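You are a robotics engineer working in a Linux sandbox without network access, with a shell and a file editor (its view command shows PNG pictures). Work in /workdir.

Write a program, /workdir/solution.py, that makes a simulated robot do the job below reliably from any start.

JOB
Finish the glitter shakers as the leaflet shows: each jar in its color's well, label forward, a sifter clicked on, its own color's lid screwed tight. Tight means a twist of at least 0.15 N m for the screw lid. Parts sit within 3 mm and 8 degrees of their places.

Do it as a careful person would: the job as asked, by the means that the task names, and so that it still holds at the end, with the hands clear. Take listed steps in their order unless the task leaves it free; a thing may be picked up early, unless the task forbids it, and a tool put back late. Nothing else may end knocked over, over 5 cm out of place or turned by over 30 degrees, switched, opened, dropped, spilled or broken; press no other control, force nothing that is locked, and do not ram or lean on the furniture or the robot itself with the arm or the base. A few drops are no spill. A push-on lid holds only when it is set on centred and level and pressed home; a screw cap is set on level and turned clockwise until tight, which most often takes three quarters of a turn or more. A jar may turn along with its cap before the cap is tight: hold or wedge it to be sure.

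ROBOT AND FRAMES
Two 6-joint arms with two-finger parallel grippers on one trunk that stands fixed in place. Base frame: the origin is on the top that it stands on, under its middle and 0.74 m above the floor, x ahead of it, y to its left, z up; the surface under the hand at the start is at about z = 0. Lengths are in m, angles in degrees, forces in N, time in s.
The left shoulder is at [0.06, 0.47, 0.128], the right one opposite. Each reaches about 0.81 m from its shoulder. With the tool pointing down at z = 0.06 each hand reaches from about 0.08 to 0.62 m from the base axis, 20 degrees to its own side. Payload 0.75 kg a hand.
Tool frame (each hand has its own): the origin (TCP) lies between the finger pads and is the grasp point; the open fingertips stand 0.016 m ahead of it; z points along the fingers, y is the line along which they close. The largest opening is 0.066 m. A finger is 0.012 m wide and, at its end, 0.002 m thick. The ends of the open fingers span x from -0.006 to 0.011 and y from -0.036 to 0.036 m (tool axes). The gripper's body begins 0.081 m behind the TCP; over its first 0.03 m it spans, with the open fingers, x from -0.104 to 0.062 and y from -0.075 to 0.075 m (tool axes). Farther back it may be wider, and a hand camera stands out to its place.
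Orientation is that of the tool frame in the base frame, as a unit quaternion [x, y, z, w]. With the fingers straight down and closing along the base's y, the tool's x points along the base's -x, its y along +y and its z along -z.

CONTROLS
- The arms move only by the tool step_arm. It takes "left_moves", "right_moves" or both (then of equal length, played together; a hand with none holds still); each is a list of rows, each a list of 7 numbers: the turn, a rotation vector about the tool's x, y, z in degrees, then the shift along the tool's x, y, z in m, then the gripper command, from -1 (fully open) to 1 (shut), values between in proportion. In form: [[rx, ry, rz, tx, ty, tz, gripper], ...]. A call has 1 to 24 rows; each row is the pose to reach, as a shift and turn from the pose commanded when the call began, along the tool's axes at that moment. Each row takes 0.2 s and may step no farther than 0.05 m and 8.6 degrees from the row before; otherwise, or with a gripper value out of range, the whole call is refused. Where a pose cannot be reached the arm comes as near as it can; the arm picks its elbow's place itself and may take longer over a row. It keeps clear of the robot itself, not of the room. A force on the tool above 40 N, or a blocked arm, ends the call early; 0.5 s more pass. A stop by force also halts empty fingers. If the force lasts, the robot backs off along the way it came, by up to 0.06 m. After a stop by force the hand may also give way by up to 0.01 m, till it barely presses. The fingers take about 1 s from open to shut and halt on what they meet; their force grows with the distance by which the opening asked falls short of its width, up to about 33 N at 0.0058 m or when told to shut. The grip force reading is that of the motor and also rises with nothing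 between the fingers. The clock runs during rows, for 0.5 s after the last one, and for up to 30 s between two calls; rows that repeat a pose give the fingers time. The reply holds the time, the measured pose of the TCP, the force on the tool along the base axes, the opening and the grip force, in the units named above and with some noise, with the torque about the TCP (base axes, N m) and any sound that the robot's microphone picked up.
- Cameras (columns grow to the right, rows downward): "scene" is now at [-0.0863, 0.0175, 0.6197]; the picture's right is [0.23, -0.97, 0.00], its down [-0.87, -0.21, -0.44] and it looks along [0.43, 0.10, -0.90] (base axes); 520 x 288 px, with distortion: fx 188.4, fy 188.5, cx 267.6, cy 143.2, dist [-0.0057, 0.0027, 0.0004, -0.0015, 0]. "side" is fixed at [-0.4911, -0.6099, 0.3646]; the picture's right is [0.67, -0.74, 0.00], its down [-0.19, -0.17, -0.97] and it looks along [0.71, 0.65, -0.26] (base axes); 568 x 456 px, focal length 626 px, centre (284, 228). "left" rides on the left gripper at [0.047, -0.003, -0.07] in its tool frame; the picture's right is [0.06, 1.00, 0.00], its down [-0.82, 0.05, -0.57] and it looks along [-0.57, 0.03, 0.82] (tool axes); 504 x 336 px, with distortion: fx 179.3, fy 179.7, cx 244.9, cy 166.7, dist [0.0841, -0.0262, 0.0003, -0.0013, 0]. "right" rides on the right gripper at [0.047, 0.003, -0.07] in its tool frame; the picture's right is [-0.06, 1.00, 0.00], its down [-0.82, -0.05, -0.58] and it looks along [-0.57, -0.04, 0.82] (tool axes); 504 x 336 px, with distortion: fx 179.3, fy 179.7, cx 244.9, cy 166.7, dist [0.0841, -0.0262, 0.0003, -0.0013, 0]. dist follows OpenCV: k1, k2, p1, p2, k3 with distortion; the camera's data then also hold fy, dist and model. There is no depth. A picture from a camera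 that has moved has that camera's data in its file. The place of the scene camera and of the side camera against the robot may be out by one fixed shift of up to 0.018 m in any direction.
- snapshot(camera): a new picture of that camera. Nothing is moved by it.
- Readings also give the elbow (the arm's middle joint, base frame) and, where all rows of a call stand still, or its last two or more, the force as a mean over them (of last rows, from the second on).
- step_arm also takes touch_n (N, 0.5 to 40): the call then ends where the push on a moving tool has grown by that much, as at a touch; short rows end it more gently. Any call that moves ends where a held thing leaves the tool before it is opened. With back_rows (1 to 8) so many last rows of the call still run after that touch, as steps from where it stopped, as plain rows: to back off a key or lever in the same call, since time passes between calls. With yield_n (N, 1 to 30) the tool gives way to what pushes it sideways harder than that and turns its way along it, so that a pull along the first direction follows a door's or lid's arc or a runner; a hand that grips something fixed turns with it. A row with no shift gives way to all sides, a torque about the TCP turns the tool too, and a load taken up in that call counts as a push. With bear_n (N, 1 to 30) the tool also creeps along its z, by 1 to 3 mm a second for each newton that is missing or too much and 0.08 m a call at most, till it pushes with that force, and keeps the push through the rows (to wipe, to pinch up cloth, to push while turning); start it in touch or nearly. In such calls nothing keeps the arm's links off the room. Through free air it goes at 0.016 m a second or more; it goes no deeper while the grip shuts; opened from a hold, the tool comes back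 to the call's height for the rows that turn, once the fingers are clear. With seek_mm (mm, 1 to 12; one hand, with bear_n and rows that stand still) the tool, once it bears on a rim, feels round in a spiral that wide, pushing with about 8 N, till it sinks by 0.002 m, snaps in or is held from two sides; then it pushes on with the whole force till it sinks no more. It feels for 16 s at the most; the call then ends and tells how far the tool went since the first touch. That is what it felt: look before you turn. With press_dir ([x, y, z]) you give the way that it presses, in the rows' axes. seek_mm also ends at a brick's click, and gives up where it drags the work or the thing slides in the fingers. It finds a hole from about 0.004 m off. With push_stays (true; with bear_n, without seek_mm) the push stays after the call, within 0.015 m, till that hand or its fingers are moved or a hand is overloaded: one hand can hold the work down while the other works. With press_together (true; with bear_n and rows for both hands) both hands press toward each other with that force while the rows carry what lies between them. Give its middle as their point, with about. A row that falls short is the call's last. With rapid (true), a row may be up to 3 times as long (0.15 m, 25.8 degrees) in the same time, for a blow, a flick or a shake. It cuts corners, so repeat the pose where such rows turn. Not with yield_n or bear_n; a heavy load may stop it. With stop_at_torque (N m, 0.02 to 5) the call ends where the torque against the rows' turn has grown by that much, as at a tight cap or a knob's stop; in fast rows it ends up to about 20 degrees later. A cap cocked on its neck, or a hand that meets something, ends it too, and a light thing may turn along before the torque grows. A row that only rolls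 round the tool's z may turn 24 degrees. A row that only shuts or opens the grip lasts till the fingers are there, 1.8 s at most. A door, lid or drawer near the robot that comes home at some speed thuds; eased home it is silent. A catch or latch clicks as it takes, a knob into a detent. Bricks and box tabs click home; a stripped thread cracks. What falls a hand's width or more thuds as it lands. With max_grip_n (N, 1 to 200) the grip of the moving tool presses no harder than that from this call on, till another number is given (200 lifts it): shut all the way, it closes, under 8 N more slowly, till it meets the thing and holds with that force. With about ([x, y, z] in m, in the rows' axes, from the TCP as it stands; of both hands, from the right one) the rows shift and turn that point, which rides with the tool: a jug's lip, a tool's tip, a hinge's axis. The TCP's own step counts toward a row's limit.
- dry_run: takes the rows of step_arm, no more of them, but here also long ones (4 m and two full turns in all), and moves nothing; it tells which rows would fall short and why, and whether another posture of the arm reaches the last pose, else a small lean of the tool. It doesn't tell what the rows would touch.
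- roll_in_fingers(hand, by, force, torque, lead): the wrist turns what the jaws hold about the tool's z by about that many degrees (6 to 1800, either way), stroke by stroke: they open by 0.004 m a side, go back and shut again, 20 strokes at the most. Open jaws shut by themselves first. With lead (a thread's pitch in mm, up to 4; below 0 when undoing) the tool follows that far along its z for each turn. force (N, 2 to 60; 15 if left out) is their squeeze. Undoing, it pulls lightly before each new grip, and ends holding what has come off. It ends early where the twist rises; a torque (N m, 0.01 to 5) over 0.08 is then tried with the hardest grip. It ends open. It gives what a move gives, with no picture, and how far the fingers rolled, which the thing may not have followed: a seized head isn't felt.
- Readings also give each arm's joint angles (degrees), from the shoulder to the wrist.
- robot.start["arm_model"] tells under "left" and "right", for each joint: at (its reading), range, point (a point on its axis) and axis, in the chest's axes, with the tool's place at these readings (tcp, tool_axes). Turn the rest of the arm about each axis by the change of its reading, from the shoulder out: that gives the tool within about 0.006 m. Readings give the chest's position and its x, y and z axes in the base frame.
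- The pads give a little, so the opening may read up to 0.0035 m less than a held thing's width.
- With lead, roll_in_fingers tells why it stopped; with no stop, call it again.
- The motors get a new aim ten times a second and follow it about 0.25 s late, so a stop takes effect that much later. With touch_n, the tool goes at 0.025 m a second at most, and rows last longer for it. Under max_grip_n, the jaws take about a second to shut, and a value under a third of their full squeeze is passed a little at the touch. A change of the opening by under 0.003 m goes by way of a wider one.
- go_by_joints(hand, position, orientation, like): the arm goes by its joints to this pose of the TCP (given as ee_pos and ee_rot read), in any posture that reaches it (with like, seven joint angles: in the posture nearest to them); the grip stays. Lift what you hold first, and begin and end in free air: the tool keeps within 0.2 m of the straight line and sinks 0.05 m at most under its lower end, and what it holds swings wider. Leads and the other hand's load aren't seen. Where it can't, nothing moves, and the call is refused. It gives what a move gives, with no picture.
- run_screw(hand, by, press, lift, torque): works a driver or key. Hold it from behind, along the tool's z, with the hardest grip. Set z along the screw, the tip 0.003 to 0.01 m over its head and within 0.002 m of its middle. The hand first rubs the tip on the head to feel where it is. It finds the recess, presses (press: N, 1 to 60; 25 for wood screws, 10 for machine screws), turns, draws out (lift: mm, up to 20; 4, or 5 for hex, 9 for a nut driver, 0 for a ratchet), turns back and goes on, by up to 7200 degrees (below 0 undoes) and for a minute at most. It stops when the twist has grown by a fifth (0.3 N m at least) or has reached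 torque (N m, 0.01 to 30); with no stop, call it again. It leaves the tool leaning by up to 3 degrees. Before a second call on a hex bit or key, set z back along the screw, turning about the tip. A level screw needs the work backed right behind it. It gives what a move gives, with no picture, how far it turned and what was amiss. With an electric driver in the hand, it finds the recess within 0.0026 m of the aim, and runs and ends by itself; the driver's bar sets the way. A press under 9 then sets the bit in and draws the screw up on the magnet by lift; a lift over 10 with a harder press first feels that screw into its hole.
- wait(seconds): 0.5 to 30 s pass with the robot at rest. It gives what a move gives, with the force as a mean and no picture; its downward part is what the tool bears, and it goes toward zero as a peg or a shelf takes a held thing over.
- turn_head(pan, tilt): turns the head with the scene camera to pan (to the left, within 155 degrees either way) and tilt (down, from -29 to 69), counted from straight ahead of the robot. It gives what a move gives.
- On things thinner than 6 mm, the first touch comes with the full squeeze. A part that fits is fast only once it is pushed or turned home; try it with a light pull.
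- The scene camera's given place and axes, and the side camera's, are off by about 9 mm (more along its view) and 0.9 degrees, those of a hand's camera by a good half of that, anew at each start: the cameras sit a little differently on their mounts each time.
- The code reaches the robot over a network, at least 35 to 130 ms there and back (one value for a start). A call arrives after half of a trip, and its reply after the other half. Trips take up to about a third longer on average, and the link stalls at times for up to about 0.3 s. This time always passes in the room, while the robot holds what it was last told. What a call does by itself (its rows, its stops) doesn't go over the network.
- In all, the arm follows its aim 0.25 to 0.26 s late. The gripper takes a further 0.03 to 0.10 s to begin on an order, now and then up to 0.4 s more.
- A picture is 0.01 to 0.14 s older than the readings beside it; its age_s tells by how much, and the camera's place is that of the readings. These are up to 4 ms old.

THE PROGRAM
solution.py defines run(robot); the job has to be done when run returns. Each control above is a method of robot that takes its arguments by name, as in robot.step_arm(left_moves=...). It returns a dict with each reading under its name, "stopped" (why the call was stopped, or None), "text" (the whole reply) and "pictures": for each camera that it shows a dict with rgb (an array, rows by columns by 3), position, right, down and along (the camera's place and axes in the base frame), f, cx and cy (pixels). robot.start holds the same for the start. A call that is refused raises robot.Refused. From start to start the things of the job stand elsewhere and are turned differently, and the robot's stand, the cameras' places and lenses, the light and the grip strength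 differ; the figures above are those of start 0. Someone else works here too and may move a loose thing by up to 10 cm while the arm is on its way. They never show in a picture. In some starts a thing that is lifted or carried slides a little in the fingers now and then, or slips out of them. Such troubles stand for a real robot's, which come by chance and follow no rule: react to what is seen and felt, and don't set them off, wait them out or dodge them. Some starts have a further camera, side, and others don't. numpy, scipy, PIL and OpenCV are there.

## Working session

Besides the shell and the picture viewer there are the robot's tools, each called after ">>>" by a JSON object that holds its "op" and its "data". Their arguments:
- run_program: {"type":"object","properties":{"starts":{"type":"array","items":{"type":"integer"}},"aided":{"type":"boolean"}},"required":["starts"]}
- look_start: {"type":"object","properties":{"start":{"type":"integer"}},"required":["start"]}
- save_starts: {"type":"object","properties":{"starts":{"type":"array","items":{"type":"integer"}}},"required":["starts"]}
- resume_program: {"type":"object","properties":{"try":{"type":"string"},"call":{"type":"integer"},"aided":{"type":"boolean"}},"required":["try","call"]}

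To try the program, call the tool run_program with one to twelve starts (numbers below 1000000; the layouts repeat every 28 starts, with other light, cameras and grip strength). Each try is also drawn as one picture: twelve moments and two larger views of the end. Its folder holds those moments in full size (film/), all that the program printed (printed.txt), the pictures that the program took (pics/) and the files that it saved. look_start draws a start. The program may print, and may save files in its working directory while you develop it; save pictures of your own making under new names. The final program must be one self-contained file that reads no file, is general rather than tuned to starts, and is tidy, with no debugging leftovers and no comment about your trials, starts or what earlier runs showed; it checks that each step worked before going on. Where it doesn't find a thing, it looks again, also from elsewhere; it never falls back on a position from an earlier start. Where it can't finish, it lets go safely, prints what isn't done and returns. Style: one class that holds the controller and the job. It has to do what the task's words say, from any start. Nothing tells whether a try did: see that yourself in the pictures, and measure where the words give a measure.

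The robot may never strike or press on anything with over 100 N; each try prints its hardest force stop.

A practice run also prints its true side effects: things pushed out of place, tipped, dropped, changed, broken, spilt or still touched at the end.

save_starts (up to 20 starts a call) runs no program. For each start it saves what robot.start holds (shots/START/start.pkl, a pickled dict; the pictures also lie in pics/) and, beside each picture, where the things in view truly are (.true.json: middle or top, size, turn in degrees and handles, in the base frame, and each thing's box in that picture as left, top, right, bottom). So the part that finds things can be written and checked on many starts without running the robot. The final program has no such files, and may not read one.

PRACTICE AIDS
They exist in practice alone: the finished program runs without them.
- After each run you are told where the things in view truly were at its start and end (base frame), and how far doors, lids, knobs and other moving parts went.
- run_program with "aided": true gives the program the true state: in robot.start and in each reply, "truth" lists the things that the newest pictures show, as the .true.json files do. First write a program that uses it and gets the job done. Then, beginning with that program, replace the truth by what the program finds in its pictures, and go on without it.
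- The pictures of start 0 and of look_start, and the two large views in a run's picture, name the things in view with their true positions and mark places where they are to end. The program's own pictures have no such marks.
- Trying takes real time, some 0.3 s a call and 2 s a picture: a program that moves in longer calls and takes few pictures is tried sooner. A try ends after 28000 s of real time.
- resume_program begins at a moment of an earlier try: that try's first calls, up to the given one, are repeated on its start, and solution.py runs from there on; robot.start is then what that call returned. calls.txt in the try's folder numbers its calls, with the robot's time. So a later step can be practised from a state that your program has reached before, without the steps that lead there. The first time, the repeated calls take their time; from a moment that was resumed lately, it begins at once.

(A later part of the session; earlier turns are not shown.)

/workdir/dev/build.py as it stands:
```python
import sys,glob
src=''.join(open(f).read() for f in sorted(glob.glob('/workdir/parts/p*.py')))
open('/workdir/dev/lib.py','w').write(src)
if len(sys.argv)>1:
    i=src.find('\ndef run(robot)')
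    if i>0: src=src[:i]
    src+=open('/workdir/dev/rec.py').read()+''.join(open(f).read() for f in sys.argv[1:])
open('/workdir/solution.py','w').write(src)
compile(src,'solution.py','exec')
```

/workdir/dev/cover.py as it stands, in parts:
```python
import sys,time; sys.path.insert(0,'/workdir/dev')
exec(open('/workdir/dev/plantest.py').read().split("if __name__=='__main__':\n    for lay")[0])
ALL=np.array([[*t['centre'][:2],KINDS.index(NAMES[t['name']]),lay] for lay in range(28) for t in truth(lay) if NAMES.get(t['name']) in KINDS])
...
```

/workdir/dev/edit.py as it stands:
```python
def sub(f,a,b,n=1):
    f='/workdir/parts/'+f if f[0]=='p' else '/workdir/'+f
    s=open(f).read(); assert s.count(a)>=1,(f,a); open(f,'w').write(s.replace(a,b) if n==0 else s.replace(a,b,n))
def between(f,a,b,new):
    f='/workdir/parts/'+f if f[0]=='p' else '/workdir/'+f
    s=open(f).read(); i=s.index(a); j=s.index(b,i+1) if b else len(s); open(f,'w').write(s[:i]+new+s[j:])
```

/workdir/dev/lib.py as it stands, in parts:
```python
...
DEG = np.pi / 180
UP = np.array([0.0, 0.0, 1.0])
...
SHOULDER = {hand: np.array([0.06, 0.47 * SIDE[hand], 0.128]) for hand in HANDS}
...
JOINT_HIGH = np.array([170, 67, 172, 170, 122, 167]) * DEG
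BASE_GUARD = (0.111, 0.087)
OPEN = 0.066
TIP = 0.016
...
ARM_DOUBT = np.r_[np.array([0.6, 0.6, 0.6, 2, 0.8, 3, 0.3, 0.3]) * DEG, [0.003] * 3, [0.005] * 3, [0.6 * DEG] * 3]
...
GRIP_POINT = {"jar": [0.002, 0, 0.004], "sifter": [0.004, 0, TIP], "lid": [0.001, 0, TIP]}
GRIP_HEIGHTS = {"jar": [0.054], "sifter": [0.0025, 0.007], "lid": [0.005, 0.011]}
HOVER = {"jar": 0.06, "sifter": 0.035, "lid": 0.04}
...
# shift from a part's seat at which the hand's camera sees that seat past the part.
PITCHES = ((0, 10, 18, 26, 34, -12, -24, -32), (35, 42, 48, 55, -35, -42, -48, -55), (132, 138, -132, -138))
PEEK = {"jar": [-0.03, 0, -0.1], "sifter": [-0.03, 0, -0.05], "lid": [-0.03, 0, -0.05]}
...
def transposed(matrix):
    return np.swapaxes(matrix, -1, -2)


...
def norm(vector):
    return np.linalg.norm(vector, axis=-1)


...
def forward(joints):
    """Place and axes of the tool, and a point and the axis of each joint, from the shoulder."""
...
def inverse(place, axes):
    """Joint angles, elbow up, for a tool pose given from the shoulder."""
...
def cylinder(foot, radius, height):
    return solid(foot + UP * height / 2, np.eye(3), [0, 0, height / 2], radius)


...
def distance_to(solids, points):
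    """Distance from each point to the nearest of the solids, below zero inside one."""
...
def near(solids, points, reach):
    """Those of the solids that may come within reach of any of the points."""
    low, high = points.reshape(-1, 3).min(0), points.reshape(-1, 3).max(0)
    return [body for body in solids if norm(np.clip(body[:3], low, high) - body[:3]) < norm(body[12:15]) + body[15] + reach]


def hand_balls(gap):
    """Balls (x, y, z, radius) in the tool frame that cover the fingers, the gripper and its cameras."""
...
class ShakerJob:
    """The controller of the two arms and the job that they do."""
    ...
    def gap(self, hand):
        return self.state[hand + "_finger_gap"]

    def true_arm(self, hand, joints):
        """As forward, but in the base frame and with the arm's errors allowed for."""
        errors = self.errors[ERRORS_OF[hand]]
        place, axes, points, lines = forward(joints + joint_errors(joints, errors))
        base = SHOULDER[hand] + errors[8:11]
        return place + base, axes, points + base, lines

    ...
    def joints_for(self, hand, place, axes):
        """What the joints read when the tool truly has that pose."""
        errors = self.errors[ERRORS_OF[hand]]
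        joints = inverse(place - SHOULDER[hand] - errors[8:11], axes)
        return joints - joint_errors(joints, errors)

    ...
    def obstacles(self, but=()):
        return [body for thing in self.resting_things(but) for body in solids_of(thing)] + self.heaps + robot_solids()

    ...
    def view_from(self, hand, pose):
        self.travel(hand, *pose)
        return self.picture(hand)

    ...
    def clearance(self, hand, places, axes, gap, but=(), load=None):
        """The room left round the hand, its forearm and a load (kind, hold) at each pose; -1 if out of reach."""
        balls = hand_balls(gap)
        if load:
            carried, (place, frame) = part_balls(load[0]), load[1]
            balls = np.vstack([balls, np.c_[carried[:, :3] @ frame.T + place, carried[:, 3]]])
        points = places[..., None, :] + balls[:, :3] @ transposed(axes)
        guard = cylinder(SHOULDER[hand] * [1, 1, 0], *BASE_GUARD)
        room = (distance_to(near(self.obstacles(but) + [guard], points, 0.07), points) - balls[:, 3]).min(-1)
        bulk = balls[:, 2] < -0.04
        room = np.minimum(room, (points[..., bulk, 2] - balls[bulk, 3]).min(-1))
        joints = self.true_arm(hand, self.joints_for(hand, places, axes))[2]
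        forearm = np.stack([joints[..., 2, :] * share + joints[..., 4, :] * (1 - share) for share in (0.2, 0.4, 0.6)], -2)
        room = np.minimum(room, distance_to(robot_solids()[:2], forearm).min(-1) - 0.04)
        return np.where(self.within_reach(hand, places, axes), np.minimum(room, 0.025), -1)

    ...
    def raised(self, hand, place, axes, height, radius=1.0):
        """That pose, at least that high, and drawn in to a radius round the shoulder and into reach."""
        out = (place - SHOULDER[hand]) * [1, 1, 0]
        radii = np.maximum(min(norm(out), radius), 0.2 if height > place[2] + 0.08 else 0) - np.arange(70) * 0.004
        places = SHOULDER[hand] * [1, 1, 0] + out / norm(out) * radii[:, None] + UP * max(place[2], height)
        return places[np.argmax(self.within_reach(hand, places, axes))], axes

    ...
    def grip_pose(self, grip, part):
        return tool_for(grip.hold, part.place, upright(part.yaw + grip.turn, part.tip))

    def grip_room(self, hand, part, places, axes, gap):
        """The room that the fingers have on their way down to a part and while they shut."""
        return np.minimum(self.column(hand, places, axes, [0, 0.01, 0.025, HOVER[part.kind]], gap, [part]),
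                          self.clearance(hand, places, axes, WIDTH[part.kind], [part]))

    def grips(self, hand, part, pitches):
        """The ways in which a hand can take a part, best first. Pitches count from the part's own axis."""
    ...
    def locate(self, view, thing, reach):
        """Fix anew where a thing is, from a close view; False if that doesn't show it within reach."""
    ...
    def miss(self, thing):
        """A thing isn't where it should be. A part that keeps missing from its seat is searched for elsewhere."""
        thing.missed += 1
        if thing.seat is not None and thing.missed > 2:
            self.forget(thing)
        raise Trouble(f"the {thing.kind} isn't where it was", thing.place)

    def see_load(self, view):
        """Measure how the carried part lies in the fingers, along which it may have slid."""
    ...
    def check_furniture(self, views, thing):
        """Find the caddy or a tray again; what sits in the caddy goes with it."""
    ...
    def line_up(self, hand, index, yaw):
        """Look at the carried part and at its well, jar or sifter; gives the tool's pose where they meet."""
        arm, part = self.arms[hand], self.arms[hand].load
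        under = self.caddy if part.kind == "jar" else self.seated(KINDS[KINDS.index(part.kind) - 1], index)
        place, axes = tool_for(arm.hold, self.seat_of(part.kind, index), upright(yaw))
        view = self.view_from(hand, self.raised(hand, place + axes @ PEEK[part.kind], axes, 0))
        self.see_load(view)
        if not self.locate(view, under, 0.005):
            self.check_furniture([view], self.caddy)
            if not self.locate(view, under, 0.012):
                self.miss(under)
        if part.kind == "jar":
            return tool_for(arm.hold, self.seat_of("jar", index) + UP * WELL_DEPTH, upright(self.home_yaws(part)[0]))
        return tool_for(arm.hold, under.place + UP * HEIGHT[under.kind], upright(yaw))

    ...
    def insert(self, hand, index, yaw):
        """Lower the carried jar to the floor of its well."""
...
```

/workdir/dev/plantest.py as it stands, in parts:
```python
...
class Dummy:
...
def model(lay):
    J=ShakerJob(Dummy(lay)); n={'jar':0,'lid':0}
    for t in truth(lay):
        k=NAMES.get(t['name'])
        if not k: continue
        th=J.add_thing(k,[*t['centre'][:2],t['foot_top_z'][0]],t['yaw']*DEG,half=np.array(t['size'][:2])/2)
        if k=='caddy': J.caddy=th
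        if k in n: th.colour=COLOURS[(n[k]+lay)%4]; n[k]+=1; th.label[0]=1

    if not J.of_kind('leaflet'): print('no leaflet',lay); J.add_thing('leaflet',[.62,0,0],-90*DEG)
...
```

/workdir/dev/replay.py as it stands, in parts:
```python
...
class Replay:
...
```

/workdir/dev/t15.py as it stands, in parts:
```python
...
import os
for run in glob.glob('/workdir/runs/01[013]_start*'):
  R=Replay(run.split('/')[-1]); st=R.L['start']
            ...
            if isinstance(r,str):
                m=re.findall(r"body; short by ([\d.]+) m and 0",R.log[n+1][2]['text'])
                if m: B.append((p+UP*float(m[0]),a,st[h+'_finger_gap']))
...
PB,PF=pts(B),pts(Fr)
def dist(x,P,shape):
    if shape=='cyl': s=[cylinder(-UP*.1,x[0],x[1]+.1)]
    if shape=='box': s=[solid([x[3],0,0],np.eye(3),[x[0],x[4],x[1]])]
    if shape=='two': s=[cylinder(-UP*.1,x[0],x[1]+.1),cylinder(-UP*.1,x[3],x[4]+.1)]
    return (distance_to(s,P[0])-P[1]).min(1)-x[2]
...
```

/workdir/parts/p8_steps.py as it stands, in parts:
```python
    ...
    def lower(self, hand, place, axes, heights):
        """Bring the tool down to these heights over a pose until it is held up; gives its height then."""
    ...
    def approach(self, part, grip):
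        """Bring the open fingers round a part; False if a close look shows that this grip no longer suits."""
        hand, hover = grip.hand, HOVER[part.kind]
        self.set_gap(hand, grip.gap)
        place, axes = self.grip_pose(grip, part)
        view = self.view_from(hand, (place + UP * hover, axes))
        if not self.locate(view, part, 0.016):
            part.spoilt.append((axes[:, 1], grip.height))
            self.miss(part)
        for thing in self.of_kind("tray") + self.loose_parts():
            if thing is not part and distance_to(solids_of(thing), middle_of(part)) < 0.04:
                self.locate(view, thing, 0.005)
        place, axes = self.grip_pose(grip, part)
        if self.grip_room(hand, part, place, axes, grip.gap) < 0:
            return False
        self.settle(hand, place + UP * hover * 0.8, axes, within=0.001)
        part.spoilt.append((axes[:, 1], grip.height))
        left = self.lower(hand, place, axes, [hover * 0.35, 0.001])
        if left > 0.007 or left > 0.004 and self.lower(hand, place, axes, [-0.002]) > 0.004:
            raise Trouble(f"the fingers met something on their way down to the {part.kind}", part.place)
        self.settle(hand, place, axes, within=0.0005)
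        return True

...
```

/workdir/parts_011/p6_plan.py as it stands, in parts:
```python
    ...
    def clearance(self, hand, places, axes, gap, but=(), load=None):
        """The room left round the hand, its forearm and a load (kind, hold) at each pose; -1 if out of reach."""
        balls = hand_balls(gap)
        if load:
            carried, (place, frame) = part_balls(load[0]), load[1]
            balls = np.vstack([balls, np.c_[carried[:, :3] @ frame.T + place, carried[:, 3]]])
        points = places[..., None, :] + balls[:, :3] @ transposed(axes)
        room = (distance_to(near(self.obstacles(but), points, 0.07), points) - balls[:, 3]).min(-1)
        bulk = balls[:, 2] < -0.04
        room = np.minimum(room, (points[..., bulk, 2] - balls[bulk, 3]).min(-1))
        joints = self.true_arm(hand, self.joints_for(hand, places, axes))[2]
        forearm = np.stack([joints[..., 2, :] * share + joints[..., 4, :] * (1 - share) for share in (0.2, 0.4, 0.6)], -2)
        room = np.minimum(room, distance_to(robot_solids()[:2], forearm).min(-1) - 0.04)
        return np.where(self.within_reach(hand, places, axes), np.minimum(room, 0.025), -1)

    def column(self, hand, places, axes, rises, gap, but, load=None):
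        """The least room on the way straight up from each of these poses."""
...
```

View /workdir/tmp/a.png

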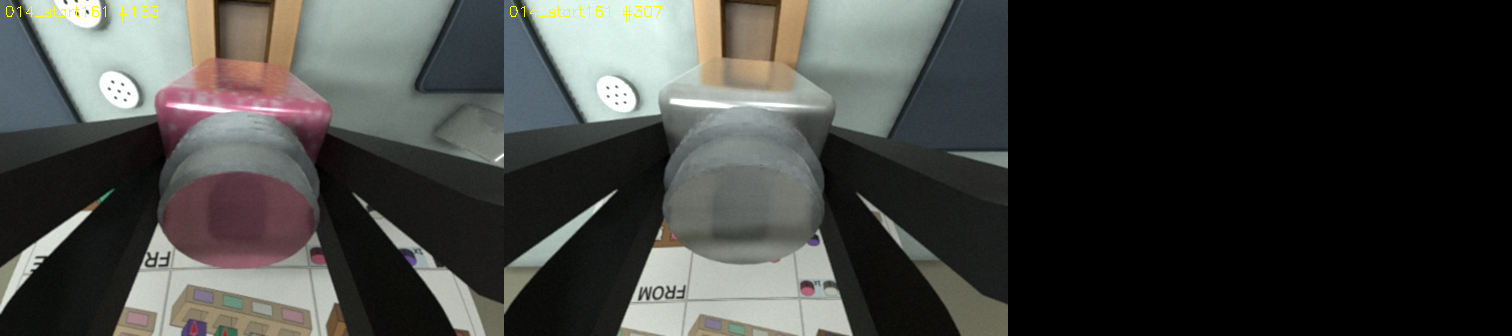

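```bash
cd /workdir && for s in 147 148 152 159 166; do echo == $s; grep -B7 TROUBLE runs/014_start$s/out.txt | grep -v "stock\|Trying\|locate cad\|locate tra\|^--" | cut -c1-170; done; grep "TAKE" runs/014_start147/out.txt | head -8;  grep "TAKE sif" runs/014_start166/out.txt
```

```text
== 147
#278 372s   lower [-6.] off [-1.11 -0.1  -4.4 ] Fz 0.8 
#284 378s   lower [-13. -21. -30.] off [ -1.22   0.54 -27.62] Fz 9.2 
#287 382s TAKE jarpu left for 3 gap 48 h 54.0 pitch 0 [144.31 357.04   0.94]
#292 389s   locate jarpu True 0.76 [ 0.41  0.48 -0.81] z 0.1
REFUSED 298 go_by_joints it found no way there; nothing moved
#300 396s   lower [21.  1.] off [ 0.01  0.2  14.12] Fz 1.5 
#300 396s TROUBLE the fingers met something on their way down to the jar
#316 417s TAKE jarpu left for 3 gap 58 h 54.0 pitch 0 [143.99 358.18   1.12]
#320 425s   locate jarpu True 0.78 [ 0.72 -0.89 -1.09] z 0.0
REFUSED 325 go_by_joints it found no way there; nothing moved
#327 431s   lower [21.  1.] off [-0.37  0.49  8.05] Fz 1.4 
#327 431s TROUBLE the fingers met something on their way down to the jar
== 148
#490 582s   lower [12.25  1.  ] off [-1.19 -0.15  1.49] Fz 0.5 
#494 586s   shut True 33.7 gf 33
#495 587s DELIVER 0
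#495 587s STAND sif [195.   0.   0.]
#499 594s   load UNSEEN [0. 0. 0.]
#510 604s   lower [26. 18. 10.  4. -2.] off [-3.87 -0.17  7.86] Fz 14.5 
#510 604s TROUBLE something is in the way of the sifter
== 152
#442 535s   lower [-6.] off [ 0.41 -2.59 -7.38] Fz 1.2 snap
#443 536s   lower [-9.] off [ 0.63 -0.54 -8.  ] Fz -0.6 
#446 539s TAKE sif right for 1 gap 54 h 2.5 pitch 0 [  91.84 -277.81   -0.07]
#452 550s   locate sif True 0.90 [-0.15  0.28  0.08] z 0.0
#459 556s   lower [12.25  1.  ] off [0.23 0.28 1.27] Fz 2.3 
#464 562s   shut False 0.0 gf 25
#465 563s TROUBLE the fingers didn't get a good hold of the sifter
== 159
#338 415s   lower [-13. -21. -30.] off [ -0.28   0.97 -27.93] Fz 6.7 
#341 419s TAKE sif left for 0 gap 54 h 2.5 pitch 0 [  96.73 -116.04   -0.2 ]
#346 425s   locate sif True 0.83 [-0.27  0.74  0.07] z -0.1
#365 444s   lower [12.25  1.  ] off [-0.61  0.79  5.19] Fz 0.8 
#367 446s   lower [-2.] off [-0.71  0.88  4.38] Fz 1.0 
#367 446s TROUBLE the fingers met something on their way down to the sifter
== 166
#173 247s   TRUE jar left off [-1.21 -1.03] gap 3 tilt 1 yaw 1 load [-0.16  0.01 -1.42]
#174 248s   lower [-3.] off [ 0.07  0.08 -3.35] Fz 1.6 
#175 249s   lower [-6.] off [ 0.38  0.1  -6.74] Fz 0.3 
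#179 253s   lower [-13. -21. -30.] off [ -0.01   0.03 -27.55] Fz 10.6 
#182 256s TAKE jarpu right for 3 gap 58 h 54.0 pitch 0 [ 99.28 -11.29  -0.37]
#190 277s   locate jarpu False 0.57 [0. 0. 0.] z -0.4
#190 277s TROUBLE the jar isn't where it was
REFUSED 532 go_by_joints it found no way there; nothing moved
REFUSED 536 go_by_joints it found no way there; nothing moved
REFUSED 539 go_by_joints it found no way there; nothing moved
REFUSED 542 go_by_joints it found no way there; nothing moved
REFUSED 545 go_by_joints it found no way there; nothing moved
#547 704s   lower [12.25  1.  ] off [-0.41 -0.29 29.4 ] Fz 1.3 
#547 704s TROUBLE the fingers met something on their way down to the sifter
#612 788s   lower [-12.] off [-0.88 -0.29 -8.73] Fz 9.2 
#614 789s   lower [-15.] off [-1.5  -0.21 -8.85] Fz 13.7 
#617 792s TAKE sif right for 1 gap 54 h 2.5 pitch 0 [ 215.01 -520.05   -0.85]
#624 807s   locate sif True 0.80 [ 0.7  -0.04 -0.1 ] z -0.9
REFUSED 625 go_by_joints it found no way there; nothing moved
   #636 stopped: stopped (right hand): the arm was blocked (hand on the robot's body); the commanded pose is now the measured one
#636 818s TROUBLE the right arm was stopped: stopped (right hand): the arm was blocked (hand on the robot's body); the commanded pose is now the measured one
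REFUSED 674 go_by_joints it found no way there; nothing moved
REFUSED 676 go_by_joints it found no way there; nothing moved
REFUSED 680 go_by_joints it found no way there; nothing moved
REFUSED 685 go_by_joints it found no way there; nothing moved
REFUSED 687 go_by_joints it found no way there; nothing moved
#689 876s   lower [12.25  1.  ] off [-0.52 -1.15 31.37] Fz 0.3 
#689 876s TROUBLE the fingers met something on their way down to the sifter
#710 900s TAKE sif right for 1 gap 54 h 2.5 pitch 0 [ 215.13 -519.97   -0.34]
#715 907s   locate sif True 0.89 [0.58 0.14 0.99] z 0.6
REFUSED 731 go_by_joints it found no way there; nothing moved
#734 926s   lower [12.25  1.  ] off [-1.01  0.55 17.4 ] Fz 1.5 
#734 926s TROUBLE the fingers met something on their way down to the sifter
REFUSED 770 go_by_joints it found no way there; nothing moved
REFUSED 774 go_by_joints it found no way there; nothing moved
REFUSED 778 go_by_joints it found no way there; nothing moved
REFUSED 781 go_by_joints it found no way there; nothing moved
REFUSED 783 go_by_joints it found no way there; nothing moved
#785 983s   lower [12.25  1.  ] off [-0.93 -0.23 32.43] Fz 1.3 
#785 983s TROUBLE the fingers met something on their way down to the sifter
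#144 213s TAKE jarpi left for 0 gap 58 h 54.0 pitch 0 [345.86 413.29   4.03]
#185 259s TAKE jarwh left for 1 gap 58 h 54.0 pitch 0 [271.   350.16   3.63]
#231 314s TAKE jargr left for 2 gap 58 h 54.0 pitch 0 [325.72 176.31  -0.91]
#287 382s TAKE jarpu left for 3 gap 48 h 54.0 pitch 0 [144.31 357.04   0.94]
#316 417s TAKE jarpu left for 3 gap 58 h 54.0 pitch 0 [143.99 358.18   1.12]
#341 449s TAKE jarpu left for 3 gap 58 h 54.0 pitch 0 [144.25 358.19   1.08]
#418 530s TAKE sif left for 2 gap 54 h 2.5 pitch 0 [355.63  -6.3   -0.52]
#464 580s TAKE sif right for 3 gap 54 h 2.5 pitch 0 [ 145.39 -229.81    4.1 ]
#421 574s TAKE sif right for 3 gap 54 h 2.5 pitch 0 [ 433.49 -153.07   -0.52]
#460 617s TAKE sif right for 2 gap 54 h 2.5 pitch 0 [ 262.38 -287.71    4.16]
#520 680s TAKE sif right for 1 gap 54 h 2.5 pitch 0 [ 215.05 -519.46   -0.45]
#566 732s TAKE sif left for 0 gap 54 h 2.5 pitch 0 [214.51  44.17   0.16]
#617 792s TAKE sif right for 1 gap 54 h 2.5 pitch 0 [ 215.01 -520.05   -0.85]
#653 841s TAKE sif right for 1 gap 54 h 2.5 pitch 0 [ 215.13 -520.01   -0.33]
#710 900s TAKE sif right for 1 gap 54 h 2.5 pitch 0 [ 215.13 -519.97   -0.34]
#754 958s TAKE sif right for 1 gap 54 h 7.0 pitch 0 [ 215.05 -519.91   -0.51]
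#804 1010s TAKE sif right for 1 gap 54 h 7.0 pitch 0 [ 215.13 -519.89   -0.49]
#840 1053s TAKE sif right for 1 gap 54 h 2.5 pitch 0 [ 210. -165.    0.]
```

```bash
cd /workdir && export OMP_NUM_THREADS=1 && cat > dev/t17.py <<'E'
import sys,time,re; sys.path.insert(0,'/workdir/dev')
exec(open('/workdir/dev/lib.py').read())
from replay import *
np.set_printoptions(precision=1,suppress=True,linewidth=200)
def desc(h,p,a,g):
    q=p-SHOULDER[h]*[1,1,0]; j=inverse(p-SHOULDER[h],a)/DEG; b=hand_balls(g); d=distance_to([cylinder(np.zeros(3),*BASE_GUARD)],q+b[:,:3]@a.T)-b[:,3]
    return '%s r %.0f z %.0f j %s gap %.0f room %.1f ball %s'%(h[0],norm(q[:2])*1e3,q[2]*1e3,j,g*1e3,d.min()*1e3,b[d.argmin()]*1e3)
for run in sys.argv[1:]:
  R=Replay(run); st=R.L['start']
  for n,(name,k,r) in enumerate(R.log):
    if not isinstance(r,str) and 'left_ee_pos' in r: st=r
    if name=='go_by_joints' and isinstance(r,str):
        h=k['hand']; p=np.array(k['position']); a=Rotation.from_quat(k['orientation']).as_matrix()
        t=R.log[n+1][2]['text']; print(n,desc(h,p,a,st[h+'_finger_gap']),re.findall(r"short by ([\d.]+ m and \d)",t)); 
    if not isinstance(r,str) and r.get('stopped') and 'stop_at_torque' not in k:
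        print(n,'STOP',name,k,r['text'][:600]); h='right'
        for m in range(n-12,n+1):
            rr=R.log[m][2]
            if not isinstance(rr,str) and 'left_ee_pos' in rr: print('   ',m,R.log[m][0],desc(h,np.array(rr[h+'_ee_pos']),Rotation.from_quat(rr[h+'_ee_rot']).as_matrix(),rr[h+'_finger_gap']),rr[h+'_wrist_force'])
E
python3 dev/t17.py 014_start147 014_start166 | cut -c1-420
```

```text
297 l r 140 z 58 j [-52.3 -33.3 154.   -0.3  60.1  37.1] gap 49 room -6.0 ball [  4.8 -37.  -26.   12.5] ['0.013 m and 0']
324 l r 140 z 58 j [-52.1 -33.2 154.   -0.2  60.1  35.3] gap 58 room -6.7 ball [  4.8 -41.5 -26.   12.5] ['0.006 m and 0']
350 l r 140 z 58 j [-52.1 -33.1 154.   -0.3  60.1  34.9] gap 58 room -6.1 ball [  4.8 -41.5 -26.   12.5] ['0.005 m and 0']
355 l r 140 z 55 j [-52.1 -32.6 154.4  -0.3  59.2  34.8] gap 58 room -6.1 ball [  4.8 -41.5 -26.   12.5] ['0.005 m and 0']
360 l r 140 z 57 j [-52.1 -33.  154.1  -0.3  59.8  34.6] gap 58 room -6.0 ball [  4.8 -41.5 -26.   12.5] []
363 l r 140 z 56 j [-52.2 -32.9 154.3  -0.4  59.6  34.3] gap 58 room -6.2 ball [  4.8 -41.5 -26.   12.5] []
366 l r 139 z 55 j [-52.3 -32.9 154.5  -0.4  59.4  34.3] gap 58 room -6.5 ball [  4.8 -41.5 -26.   12.5] []
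369 l r 139 z 54 j [-52.3 -32.9 154.6  -0.5  59.3  34.3] gap 58 room -6.9 ball [  4.8 -41.5 -26.   12.5] []
372 l r 138 z 54 j [-52.2 -32.9 154.8  -0.5  59.3  34.4] gap 58 room -7.7 ball [  4.8 -41.5 -26.   12.5] []
526 r r 160 z 46 j [-19.  -24.9 151.6   0.8  55.6  37.1] gap 54 room 7.9 ball [  3.  -44.3 -44.   17.4] ['0.005 m and 1']
531 r r 160 z 46 j [-19.  -24.9 151.6   0.8  55.6  37.1] gap 54 room 7.9 ball [  3.  -44.3 -44.   17.4] ['0.004 m and 0']
535 r r 160 z 46 j [-18.7 -24.9 151.6   0.8  55.6  37.1] gap 54 room 7.9 ball [  3.  -44.3 -44.   17.4] []
538 r r 159 z 44 j [-19.  -24.8 151.9   1.2  55.2  36.7] gap 54 room 7.0 ball [  3.  -44.3 -44.   17.4] []
541 r r 159 z 43 j [-19.2 -24.7 152.1   1.6  54.9  36.6] gap 54 room 6.2 ball [  3.  -44.3 -44.   17.4] []
544 r r 158 z 27 j [-19.4 -21.6 154.    1.6  50.   36.6] gap 54 room 5.3 ball [  3.  -44.3 -44.   17.4] ['0.017 m and 0']
624 r r 158 z 41 j [-17.6 -24.4 152.5   1.6  54.4 -50. ] gap 54 room -0.3 ball [  3.   44.3 -44.   17.4] ['0.005 m and 1']
635 STOP go_by_joints {'hand': 'right', 'position': [0.21223555277250855, -0.5133417587309631, 0.02690955333694131], 'orientation': [-0.27340909828229665, 0.9616573623478537, 0.018498264189397564, -0.01097254029883368], 'like': [-16.9, -25.1, 0.0, 152.2, 0.6, 55.1, -48.4]} time: 817.6
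left_ee_pos: [0.1665, 0.7538, 0.2488]
left_ee_rot: [-0.575, 0.818, -0.01, 0.023]
left_wrist_force: [-0.2, -0.6, 0.4]
left_torque: [-0.05, 0.02, -0.01]
left_finger_gap: 0.0445
left_grip_force: 0.1
left_joint angles: [-71.0, -11.5, 0.0, 98.8, 2.4, 91.3, -0.8]
left_elbow: [0.059, 0.469, 0.4339]
right_ee_pos: [0.2119, -0.5146, 0.0443]
right_ee_rot: [-0.267, 0.963, 0.015, -0.013]
right_wrist_force: [1.9, -0.8, 2.2]
right_torque: [0.14, 0.29, -0.03]
right_finger_gap: 0.0536
right_grip_force: 0.1
right_joint angles: [-17.0, -25.1, 0.0, 152.2, 0.7, 55.1, -48.4]
right_elbow: [-0.0098, -0.44
    625 step_arm r r 157 z 47 j [-16.7 -25.9 152.1   1.   55.9 -49.4] gap 54 room -0.6 ball [  3.   44.3 -44.   17.4] [-0.3, 0.2, 0.8]
    626 wait r r 157 z 46 j [-16.8 -25.7 152.1   1.1  56.  -49.5] gap 54 room -0.7 ball [  3.   44.3 -44.   17.4] [0.0, 0.6, 1.1]
    627 wait r r 157 z 46 j [-16.7 -25.7 152.1   1.1  56.  -49.4] gap 54 room -0.8 ball [  3.   44.3 -44.   17.4] [0.4, -0.2, 1.3]
    628 go_by_joints r r 157 z 46 j [-16.7 -25.7 152.1   1.1  56.  -49.4] gap 54 room -0.8 ball [  3.   44.3 -44.   17.4] [1.0, -0.3, 1.7]
    629 go_by_joints r r 160 z 42 j [-17.5 -24.2 152.    1.3  54.8 -48.9] gap 54 room 1.7 ball [  3.   44.4 -44.   17.4] [-0.8, 2.0, 3.3]
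    630 wait r r 160 z 42 j [-17.6 -24.1 151.9   1.2  54.7 -48.9] gap 54 room 2.0 ball [  3.   44.4 -44.   17.4] [0.7, 1.2, 1.9]
    631 wait r r 160 z 43 j [-17.7 -24.1 151.8   1.2  54.8 -49. ] gap 54 room 2.2 ball [  3.   44.4 -44.   17.4] [-0.1, 2.3, 1.1]
    632 go_by_joints r r 159 z 44 j [-17.1 -25.1 152.1   0.8  55.2 -48.7] gap 54 room 0.7 ball [  3.   44.1 -44.   17.4] [5.0, -1.2, 0.6]
    633 wait r r 158 z 44 j [-16.9 -25.1 152.2   0.6  55.2 -48.4] gap 53 room 0.3 ball [  3.   44.1 -44.   17.4] [5.2, -1.7, 1.3]
    634 wait r r 158 z 44 j [-16.9 -25.1 152.2   0.6  55.1 -48.4] gap 53 room 0.2 ball [  3.   44.1 -44.   17.4] [5.3, -1.4, 0.7]
    635 go_by_joints r r 158 z 44 j [-17.2 -25.1 152.2   0.8  55.1 -48.6] gap 54 room 0.2 ball [  3.   44.2 -44.   17.4] [1.9, -0.8, 2.2]
660 r r 152 z 44 j [ -17.4  -26.5  153.3    0.7   55.5 -155. ] gap 54 room 5.7 ball [ -6.1  44.3 -44.   17.4] ['0.005 m and 1']
666 r r 152 z 44 j [ -17.3  -26.5  153.3    0.7   55.5 -153.9] gap 54 room 4.8 ball [ -6.1  44.3 -44.   17.4] ['0.008 m and 1']
670 r r 152 z 44 j [ -17.3  -26.5  153.3    0.7   55.5 -153.9] gap 54 room 4.8 ball [ -6.1  44.3 -44.   17.4] ['0.007 m and 1']
673 r r 153 z 50 j [ -17.3  -27.5  152.4    1.7   57.2 -154.8] gap 54 room 6.8 ball [ -6.1  44.3 -44.   17.4] []
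675 r r 152 z 44 j [ -17.1  -26.5  153.3    0.7   55.5 -153.9] gap 54 room 4.8 ball [ -6.1  44.3 -44.   17.4] ['0.005 m and 1']
679 r r 150 z 41 j [ -16.9  -25.9  153.6    0.2   55.2 -153.3] gap 54 room 3.5 ball [ -6.1  44.3 -44.   17.4] ['0.01 m and 2']
684 r r 153 z 48 j [ -17.5  -27.3  152.7    1.6   56.6 -155.2] gap 54 room 6.1 ball [ -6.1  44.3 -44.   17.4] []
686 r r 150 z 25 j [ -16.6  -22.8  155.3    0.1   50.4 -153.3] gap 54 room 3.1 ball [ -6.1  44.3 -44.   17.4] ['0.024 m and 2']
690 r r 153 z 48 j [ -17.4  -27.2  152.7    1.6   56.6 -155.2] gap 54 room 6.0 ball [ -6.1  44.3 -44.   17.4] []
730 r r 152 z 29 j [-18.4 -23.6 154.8   0.7  51.2 146.1] gap 54 room 0.5 ball [ -6.1 -44.3 -44.   17.4] ['0.006 m and 0']
760 r r 158 z 49 j [-19.  -25.8 151.6   0.9  56.6  40.3] gap 54 room 4.7 ball [  3.  -44.3 -44.   17.4] ['0.01 m and 1']
765 r r 158 z 49 j [-18.7 -25.8 151.6   0.9  56.6  40.3] gap 54 room 4.7 ball [  3.  -44.3 -44.   17.4] ['0.009 m and 1']
769 r r 158 z 49 j [-18.7 -25.8 151.6   0.9  56.6  40.7] gap 54 room 4.4 ball [  3.  -44.3 -44.   17.4] ['0.01 m and 1']
773 r r 158 z 49 j [-18.8 -25.8 151.6   0.9  56.6  40.3] gap 54 room 4.7 ball [  3.  -44.3 -44.   17.4] ['0.009 m and 1']
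777 r r 158 z 49 j [-18.8 -25.8 151.6   0.9  56.6  40.3] gap 54 room 4.7 ball [  3.  -44.3 -44.   17.4] ['0.011 m and 1']
780 r r 159 z 58 j [-18.8 -27.9 150.7   0.4  58.9  40.8] gap 54 room 8.8 ball [  4.8 -39.4 -26.   12.5] []
782 r r 158 z 33 j [-19.  -23.  153.3   0.9  52.   40.3] gap 54 room 3.6 ball [  3.  -44.3 -44.   17.4] ['0.018 m and 1']
```

```bash
cd /workdir && export OMP_NUM_THREADS=1 && sed -i 's/01\[013\]_start/01[0134]_start/; s/m and 0"/m and [01]"/' dev/t15.py && cat >> dev/t15.py <<'E'
def P2(L,x):
    out=[]
    h=np.linspace(0,.1,21)
    for p,a,g in L:
        y=g/2+np.minimum(x[2]+x[3]*h,x[8])
        q=np.vstack([np.c_[xx,s*y,TIP-h] for s in(-1,1) for xx in (x[4]+x[5]*h,x[6]+x[7]*h)])
        out.append(p+q@a.T)
    return np.array(out)
def d2(x,L): return distance_to([cylinder(-UP*.1,x[0],x[1]+.1)],P2(L,x)).min(1)
x0=np.array([.105,.085,.002,.54,.01,.17,-.003,-.35,.035])
keepB=[b for b in B if norm(b[0][:2])<.18]
f=lambda x:np.r_[d2(x,keepB)*1e3,np.minimum(d2(x,Fr),0)*1e3,(x-x0)/[.02,.02,.003,.2,.003,.2,.003,.2,.02]]
r=least_squares(f,x0,loss='soft_l1',x_scale=np.abs(x0)); e=f(r.x); print(r.x*1e3,np.percentile(e[:len(keepB)],[0,10,50,90,100]),np.sort(e[len(keepB):-9])[:8]); print(e[len(keepB)-(len(B)-nb):len(keepB)])
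for R_,H_ in ((.111,.087),(.118,.092),(.122,.095)):
    e=dist([R_,H_,0],PB,'cyl')*1e3; print(R_,H_,np.percentile(e,[50,90,100]),e[nb:].max())
E
python3 dev/t15.py
```

```text
152 196 390
cyl [180.3 157.  -71.8] rms 4.4 [-12.8  -4.2   0.7   6.6  17. ] [-4.  -0.6 -1.1 -0.1 -4.2 -3.7 -3.6  6.6  0.2  6.1  3.  -2.9 -2.9  1.2  1.6  1.7  2.5  1.2  1.2 -1.3 -1.3 -1.3 -1.3 -4.4 -4.4 -4.4 -4.4 -4.4 -5.9 10.1 10.1  7.8  2.2  8.1  7.3  7.3  7.3  3.   6.1
  6.1  5.8  6.1  6.1  6. ] free worst [-6.3 -5.6 -5.5 -5.2 -5.2]
box [ 1211.1    79.1     6.2 -1114.7    85.9] rms 6.4 [-13.6  -5.8   0.6  10.2  21.6] [11.9 13.3 13.4  5.2  5.7  6.4  5.4 -5.6 -8.1 -0.1  1.2 -7.4 -7.4 16.7 17.3 17.4 18.3 17.  -0.9 16.4 16.4 16.4 15.7 -0.1 -1.6 -0.8 -2.3 -1.6 -5.1  1.2  0.6 -4.8 10.4 -2.2 -0.4 -1.1 -2.4  8.8  0.7
  0.7  0.9  0.6  1.2 -0.6] free worst [-12.1 -11.6 -11.2  -9.4  -9.1]
two [139.5 116.2 -31.   27.1 160.5] rms 4.4 [-12.8  -4.2   0.7   6.6  17. ] [-4.  -0.6 -1.1 -0.1 -4.2 -3.7 -3.6  6.6  0.2  6.1  3.  -2.9 -2.9  1.2  1.6  1.7  2.5  1.2  1.2 -1.3 -1.3 -1.3 -1.3 -4.4 -4.4 -4.4 -4.4 -4.4 -5.9 10.1 10.1  7.8  2.2  8.1  7.3  7.3  7.3  3.   6.1
  6.1  5.8  6.1  6.1  6. ] free worst [-6.3 -5.6 -5.5 -5.2 -5.2]
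[ 118.8   86.9   -4.8  357.     0.   347.1    5.  -396.7   14.8] [-6.6 -3.3  0.2  5.1 15.9] [-5.2 -4.9 -4.5 -4.1 -4.1 -4.1 -3.5 -3.1]
[-2.6 -0.3 -0.7 -1.3 -4.9 -4.5 -6.6  1.9 -6.4  1.8  0.9 -1.  -1.  -1.1 -0.6 -0.5  0.1 -1.1 -1.1 -1.  -1.  -1.  -1.8 -1.5 -1.5 -1.5 -1.5 -1.5 -3.   5.8  5.1  1.5  0.3  5.4  6.4  5.7  4.6 -0.9  5.3
  5.   5.2  5.   5.8  2.6]
0.111 0.087 [-1.1  5.8 15.2] 9.09192788303314
0.118 0.092 [-7.1 -1.1 10.2] 1.4610844411730388
0.122 0.095 [-10.5  -4.7   7.2] -3.344867103001109
```

```bash
cd /workdir && export OMP_NUM_THREADS=1 && python3 - <<'E'
exec(open('dev/edit.py').read())
sub('p6_plan.py','''        guard = cylinder(SHOULDER[hand] * [1, 1, 0], *BASE_GUARD)
        room = (distance_to(near(self.obstacles(but) + [guard], points, 0.07), points) - balls[:, 3]).min(-1)
        bulk = balls[:, 2] < -0.04
        room = np.minimum(room, (points[..., bulk, 2] - balls[bulk, 3]).min(-1))
        joints = self.true_arm(hand, self.joints_for(hand, places, axes))[2]
        forearm = np.stack([joints[..., 2, :] * share + joints[..., 4, :] * (1 - share) for share in (0.2, 0.4, 0.6)], -2)
''','''        room = (distance_to(near(self.obstacles(but), points, 0.07), points) - balls[:, 3]).min(-1)
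        bulk = balls[:, 2] < -0.04
        room = np.minimum(room, (points[..., bulk, 2] - balls[bulk, 3]).min(-1))
        place, tool, joints, _ = forward(self.joints_for(hand, places, axes))
        points = place[..., None, :] + own[:, :3] @ transposed(tool)
        guard = [cylinder(-SHOULDER[hand] * UP, *BASE_GUARD)]
        room = np.minimum(room, (distance_to(near(guard, points, 0.07), points) - own[:, 3]).min(-1))
        forearm = SHOULDER[hand] + np.array([[0.2, 0.8], [0.4, 0.6], [0.6, 0.4]]) @ joints[..., [2, 4], :]
''')
sub('p6_plan.py',"        balls = hand_balls(gap)\n","        balls = own = hand_balls(gap)\n")
sub('p0_head.py','BASE_GUARD = (0.111, 0.087)','BASE_GUARD = (0.12, 0.094)')
sub('p0_head.py','"jar": [0.054], ','"jar": [0.054, 0.061], ')
sub('p0_head.py','(0, 10, 18, 26, 34, -12, -24, -32)','(0, 10, 18, 26, 34, 42, -12, -22, -32, -42)')
between('p8_steps.py','        view = self.view_from(hand, self.raised(hand, place + axes @ PEEK','        if part.kind == "jar":\n            return tool_for','''        peeks = [self.raised(hand, place + axes @ np.add(PEEK[part.kind], [0, aside, 0]), axes, 0) for aside in (0, 0.06, -0.06)]
        peeks.sort(key=lambda pose: self.clearance(hand, *pose, self.gap(hand), load=(part.kind, arm.hold)) < 0.004)
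        for pose in peeks[:2]:
            view = self.view_from(hand, pose)
            self.see_load(view)
            if self.locate(view, under, 0.005):
                break
            self.check_furniture([view], self.caddy)
            if self.locate(view, under, 0.012):
                break
        else:
            self.miss(under)
''')
E
python3 dev/build.py; python3 - <<'E'
import sys; sys.path.insert(0,'/workdir/dev')
exec(open('/workdir/dev/lib.py').read())
from replay import *
np.set_printoptions(precision=1,suppress=True,linewidth=200)
R=Replay('014_start159')
for n in range(342,369):
    name,k,r=R.log[n]
    if name=='snapshot': continue
    s=''
    if name=='go_by_joints': s=inverse(np.array(k['position'])-SHOULDER['left'],Rotation.from_quat(k['orientation']).as_matrix())/DEG
    print(n,name,s,r if isinstance(r,str) else (np.array(r['left_ee_pos'])*1e3,r['left_joint angles'],r['left_wrist_force']))
E
```

```text
342 step_arm  (array([  92.2, -126.5,   54.3]), [87.3, 60.5, 0.0, 23.7, -1.1, 93.4, 1.5], [-0.5, 4.6, -0.6])
343 wait  (array([  92.6, -127.7,   54.3]), [87.3, 60.6, 0.0, 23.6, -1.1, 93.1, 1.5], [0.8, -1.7, 0.8])
344 wait  (array([  92.6, -127.6,   54. ]), [87.2, 60.6, 0.0, 23.6, -1.1, 93.1, 1.5], [-0.5, -2.0, 0.5])
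346 go_by_joints [-86.7  57.4  27.3   1.   91.   -1.5] (array([  96.7, -123.7,   41.8]), [86.8, 60.3, 0.0, 26.5, -1.1, 91.7, 1.4], [0.8, -8.0, 0.5])
347 wait  (array([  96.8, -123.7,   42.3]), [86.8, 60.2, 0.0, 26.6, -1.1, 91.7, 1.4], [0.3, -7.3, 0.5])
348 wait  (array([  96.8, -123.6,   42.7]), [86.8, 60.2, 0.0, 26.6, -1.1, 91.7, 1.4], [0.1, -6.3, -0.7])
349 wait  (array([  96.8, -123.6,   43. ]), [86.8, 60.2, 0.0, 26.6, -1.1, 91.7, 1.4], [0.8, -6.5, 0.0])
350 go_by_joints [-87.1  57.1  27.5   1.   91.   -1.5] (array([  96.6, -123.8,   44.1]), [86.8, 59.6, 0.0, 27.6, -1.1, 91.0, 1.5], [0.7, -8.0, 0.4])
351 wait  (array([  96.5, -123.7,   44.1]), [86.9, 59.5, 0.0, 27.7, -1.1, 91.0, 1.4], [0.8, -7.8, -0.3])
352 go_by_joints [-87.2  59.1  25.9   1.   92.2  -1.5] (array([  94. , -123.4,   49.2]), [87.1, 59.6, 0.0, 26.5, -1.0, 92.1, 1.3], [0.2, 0.5, 0.6])
353 wait  (array([  93.9, -123.5,   47.7]), [87.1, 59.8, 0.0, 26.3, -1.0, 92.3, 1.3], [0.6, 5.3, -0.4])
354 wait  (array([  93.8, -123.5,   47.7]), [87.1, 59.9, 0.0, 26.2, -1.0, 92.3, 1.3], [-0.7, 6.1, 0.3])
355 go_by_joints [-86.8  59.1  27.    1.   91.5  -1.5] (array([  94.7, -122.9,   42.1]), [87.0, 59.8, 0.0, 27.5, -1.0, 91.3, 1.4], [0.1, -0.1, 0.4])
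356 wait  (array([  95. , -123. ,   41.9]), [87.0, 59.8, 0.0, 27.5, -1.0, 91.3, 1.4], [0.3, -1.0, 0.1])
357 go_by_joints [-86.8  59.2  26.3   1.   91.9  -1.5] (array([  95.3, -122.8,   45.5]), [86.9, 60.2, 0.0, 26.1, -1.0, 92.4, 1.4], [0.1, 6.6, 0.3])
358 wait  (array([  95.3, -122.9,   45.5]), [86.9, 60.2, 0.0, 26.1, -1.0, 92.4, 1.4], [-0.5, 6.6, -0.5])
359 go_by_joints [-86.8  57.1  29.9   1.   88.7  -1.5] (array([  95.9, -123.6,   31.3]), [86.9, 59.8, 0.0, 29.6, -1.0, 89.1, 1.4], [0.1, -7.7, 0.2])
360 wait  (array([  95.9, -123.3,   31.7]), [86.9, 59.5, 0.0, 30.0, -1.0, 88.9, 1.4], [1.0, -7.5, 0.0])
361 wait  (array([  95.8, -123.2,   31.8]), [86.9, 59.5, 0.0, 30.0, -1.0, 88.9, 1.4], [1.1, -7.7, -0.3])
362 go_by_joints [-87.1  58.8  31.8   1.   86.6  -1.5] (array([  95.9, -124. ,   23.3]), [86.9, 59.4, 0.0, 31.8, -1.0, 87.0, 1.5], [0.0, -1.1, 1.0])
363 wait  (array([  95.6, -124. ,   22.4]), [86.9, 59.5, 0.0, 31.9, -1.0, 86.8, 1.5], [0.0, -1.8, 0.4])
364 wait  (array([  95.5, -123.9,   22.1]), [86.9, 59.5, 0.0, 32.0, -1.0, 86.8, 1.5], [0.5, 0.3, 0.8])
365 go_by_joints [-87.1  58.8  32.2   1.   86.1  -1.5] (array([  95.6, -123.9,   21.5]), [86.9, 59.5, 0.0, 32.0, -1.0, 86.8, 1.5], [-1.0, 1.3, 1.1])
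366 wait  (array([  95.6, -124. ,   21.3]), [86.9, 59.5, 0.0, 32.0, -1.0, 86.7, 1.5], [-0.1, 0.9, 1.0])
367 wait  (array([  95.3, -124. ,   20.8]), [86.9, 59.6, 0.0, 32.0, -1.0, 86.7, 1.5], [-0.3, 1.2, 0.5])
368 go_by_joints [-86.9  58.   31.5   0.9  86.7  -1.7] (array([  95.3, -123.9,   20.7]), [86.9, 59.6, 0.0, 32.0, -1.0, 86.7, 1.5], [-1.2, 2.8, -0.2])
```

```bash
cd /workdir && export OMP_NUM_THREADS=1 && python3 - <<'E'
exec(open('dev/edit.py').read())
sub('p8_steps.py','self.lower(hand, place, axes, [-0.002]) > 0.004','self.lower(hand, place, axes, [-0.003]) > 0.004')
sub('dev/plantest.py',"    J=ShakerJob(Dummy(lay));","    import os; J=ShakerJob(Dummy(lay)); J.errors[:34]=np.random.default_rng(lay+100*int(os.environ.get('SEED',0))).normal(size=34)*np.r_[ARM_DOUBT,ARM_DOUBT]*.8;")
E
python3 dev/build.py;  (python3 dev/plantest.py $(seq 0 13) > tmp/pt1.txt 2>&1 &) ; python3 dev/plantest.py $(seq 14 27) > tmp/pt2.txt 2>&1; sleep 15; cat tmp/pt1.txt tmp/pt2.txt
```

```text
0 16 7s 12 lJ lJ lJ rJ rS lS rS > lS rS > lS lL rL rL > lL rL > lL
1 16 5s 12 lJ lJ lJ lJ lS rS rS rS > lS lL lL rL rL
2 16 7s 12 lJ lJ lJ > rJ lJ > rJ rS rS rS lS > rS rL rL rL rL(p10) > rL
3 16 11s 12 lJ lJ lJ lJ > rJ rS rS lS rS > lS rL rL > lL rL > lL rL(p10) > lL
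4 16 9s 12 lJ lJ lJ lJ rS rS rS > lS rS > lS lL rL rL > lL rL > lL
5 15 7s 12 lJ lJ lJ lJ lS lS rS rS rL rL rL > lL rL > lL
no leaflet 6
6 16 8s 12 rJ lJ lJ lJ > rJ rS rS rS rS > lS rL rL rL rL > lL
Trying again, as no hand can get at the jar.
Trying again, as no hand can get at the jar.
Trying again, as no hand can get at the jar.
Trying again, as no hand can get at the jar.
7 15 6s 9 lJ lJ lJ lS rS rS(p22)(r2.4) > lS lL rL rL > lL
8 16 9s 12 lJ lJ lJ lJ > rJ rS rS rS > lS rS(p26) > lS rL rL rL > lL rL > lL
9 16 15s 12 lJ lJ lJ lJ rS > lS rS > lS rS > lS rS > lS lL rL > lL rL > lL rL > lL
10 16 12s 12 lJ lJ lJ lJ lS rS > lS rS > lS rS(p10) > lS lL rL > lL rL > lL rL > lL
11 16 9s 12 lJ lJ lJ lJ > rJ rS rS lS lS rL rL(p12) > lL rL > lL rL(p10) > rL
12 16 10s 12 lJ lJ lJ lJ(r2.8) lS lS rS rS > lS rL rL > lL rL > lL rL > lL
13 15 12s 12 lJ lJ lJ lJ lS rS(p22) > lS rS > lS rS(p22) > lS lL rL > lL rL(p22) > lL rL > lL
14 16 6s 12 lJ lJ lJ(r0.8) lJ > rJ rS rS rS lS rL rL(r1.1) rL > lL rL(p22) > rL
15 16 7s 12 lJ lJ lJ lJ > rJ rS rS rS > lS rS > lS rL rL rL > lL rL > lL
16 16 6s 12 lJ lJ lJ lJ lS(r1.3) rS rS > lS rS(p12) > lS lL rL(r1.0) rL > lL rL > lL
17 16 5s 12 lJ lJ rJ lJ > rJ rS rS rS rS(p32)(r2.6) > lS rL rL rL rL > lL
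18 16 12s 12 lJ lJ lJ lJ lS rS > lS rS > lS rS > lS lL rL > lL rL(p10) > lL rL > lL
19 15 6s 12 lJ lJ lJ lJ lS rS rS rS^(r0.9) > lS lL lL lL rL
20 16 12s 12 lJ lJ lJ lJ(p10) > lJ lS lS(p10) > lS rS > lS rS > lS lL rL > lL rL > lL rL > lL
21 16 11s 12 lJ lJ lJ lJ lS lS rS > lS rS > lS lL rL > lL rL > lL rL > lL
22 16 9s 12 lJ lJ lJ lJ lS lS rS rS > lS lL rL > lL rL > lL rL(p32) > rL
23 15 11s 12 lJ lJ lJ lJ(p12) > lJ lS rS rS > lS rS > lS rL rL > lL rL > lL rL > lL
24 16 9s 12 lJ lJ lJ lJ lS lS rS rS > lS lL lL rL(p10) > lL rL > lL
25 16 10s 12 lJ lJ lJ > rJ lJ > rJ rS rS rS(p10) > rS rS(p32) > lS rL rL rL(r2.2) rL > lL
26 16 9s 12 lJ rJ lJ(p18) > rJ lJ > rJ rS rS lS rS(p12) > rS rL rL rL rL > lL
27 15 11s 12 lJ lJ rJ(p22) > lJ lJ > rJ rS rS lS rS > lS rL rL > lL rL > lL rL(p22) > rL
```

```bash
cd /workdir && export OMP_NUM_THREADS=1 && grep "TAKE jar" runs/013_start119/out.txt; python3 - <<'E'
__name__='x'
exec(open('dev/plantest.py').read())
J=model(7); jar=[t for t in J.things if t.kind=='jar' and abs(t.place[0]-.141)<.003][0]
for G in ((.12,.094),(.116,.092),(.112,.09),(.108,.088)):
    BASE_GUARD=G; g=J.grips('left',jar,PITCHES[0]); print(G,[(round(np.arccos(-x.hold[1][2,2].clip(-1,1))/DEG),x.height,round(x.gap,3),round(x.turn/DEG),round(J.grip_room('left',jar,*J.grip_pose(x,jar),x.gap)*1e3,1)) for x in g[:5]])
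E
```

```text
#103 166s TAKE jarpi left for 0 gap 58 h 54.0 pitch 0 [350.85 411.77   3.57]
#144 209s TAKE jarwh left for 1 gap 58 h 54.0 pitch 0 [273.99 347.95   3.43]
#187 258s TAKE jargr left for 2 gap 58 h 54.0 pitch 0 [329.38 174.34  -0.41]
#238 318s TAKE jarpu left for 3 gap 58 h 54.0 pitch 24 [148.94 356.29   0.37]
#261 342s TAKE jarpu left for 3 gap 58 h 54.0 pitch 0 [105. 210.   0.]
(0.12, 0.094) []
(0.116, 0.092) [(26, 0.054, 0.048, 180, np.float64(1.7)), (34, 0.054, 0.048, 180, np.float64(1.7)), (26, 0.061, 0.048, 180, np.float64(1.8)), (34, 0.061, 0.048, 180, np.float64(1.7))]
(0.112, 0.09) [(26, 0.054, 0.058, 180, np.float64(4.2)), (22, 0.054, 0.058, 0, np.float64(2.0)), (34, 0.054, 0.058, 180, np.float64(3.7)), (26, 0.054, 0.048, 180, np.float64(5.7)), (22, 0.054, 0.048, 0, np.float64(4.0))]
(0.108, 0.088) [(26, 0.054, 0.058, 180, np.float64(8.2)), (22, 0.054, 0.058, 0, np.float64(6.0)), (34, 0.054, 0.058, 180, np.float64(7.7)), (12, 0.054, 0.058, 0, np.float64(4.3)), (22, 0.054, 0.048, 0, np.float64(8.0))]
```

```bash
cd /workdir && export OMP_NUM_THREADS=1 && python3 - <<'E'
exec(open('dev/t15.py').read().split("for shape,x0")[0])
for R_,H_,k,cap in ((.12,.094,0,0),(.112,.088,.5,.009),(.11,.087,.6,.01),(.108,.086,.7,.012),(.113,.089,.4,.009)):
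    f=lambda P:(distance_to([cylinder(-UP*.1,R_,H_+.1)],P[0])-P[1]-np.minimum(P[1]*k,cap)).min(1)*1e3
    e,g=f(PB),f(PF); print(R_,H_,k,'blocked',np.percentile(e,[50,90,97,100]),'runs',e[nb:].max(),'free',np.percentile(g,[0,5,20]))
E
```

```text
152 196 390
0.12 0.094 0 blocked [-9.1 -3.1 -1.2  8.2] runs -1.275287910559076 free [-17.8 -12.8  -6.1]
0.112 0.088 0.5 blocked [-5.  -0.7  2.1 13.4] runs -0.007185862911839036 free [-18.5 -11.7  -5.5]
0.11 0.087 0.6 blocked [-4.1  0.6  3.  14.2] runs 0.87273247033119 free [-17.8 -11.1  -4.9]
0.108 0.086 0.7 blocked [-3.3  1.8  3.8 15. ] runs 1.0607920626698673 free [-17.8 -11.2  -4.3]
0.113 0.089 0.4 blocked [-5.6 -0.7  1.3 12.5] runs 0.3243629667945948 free [-17.7 -11.2  -5.1]
```

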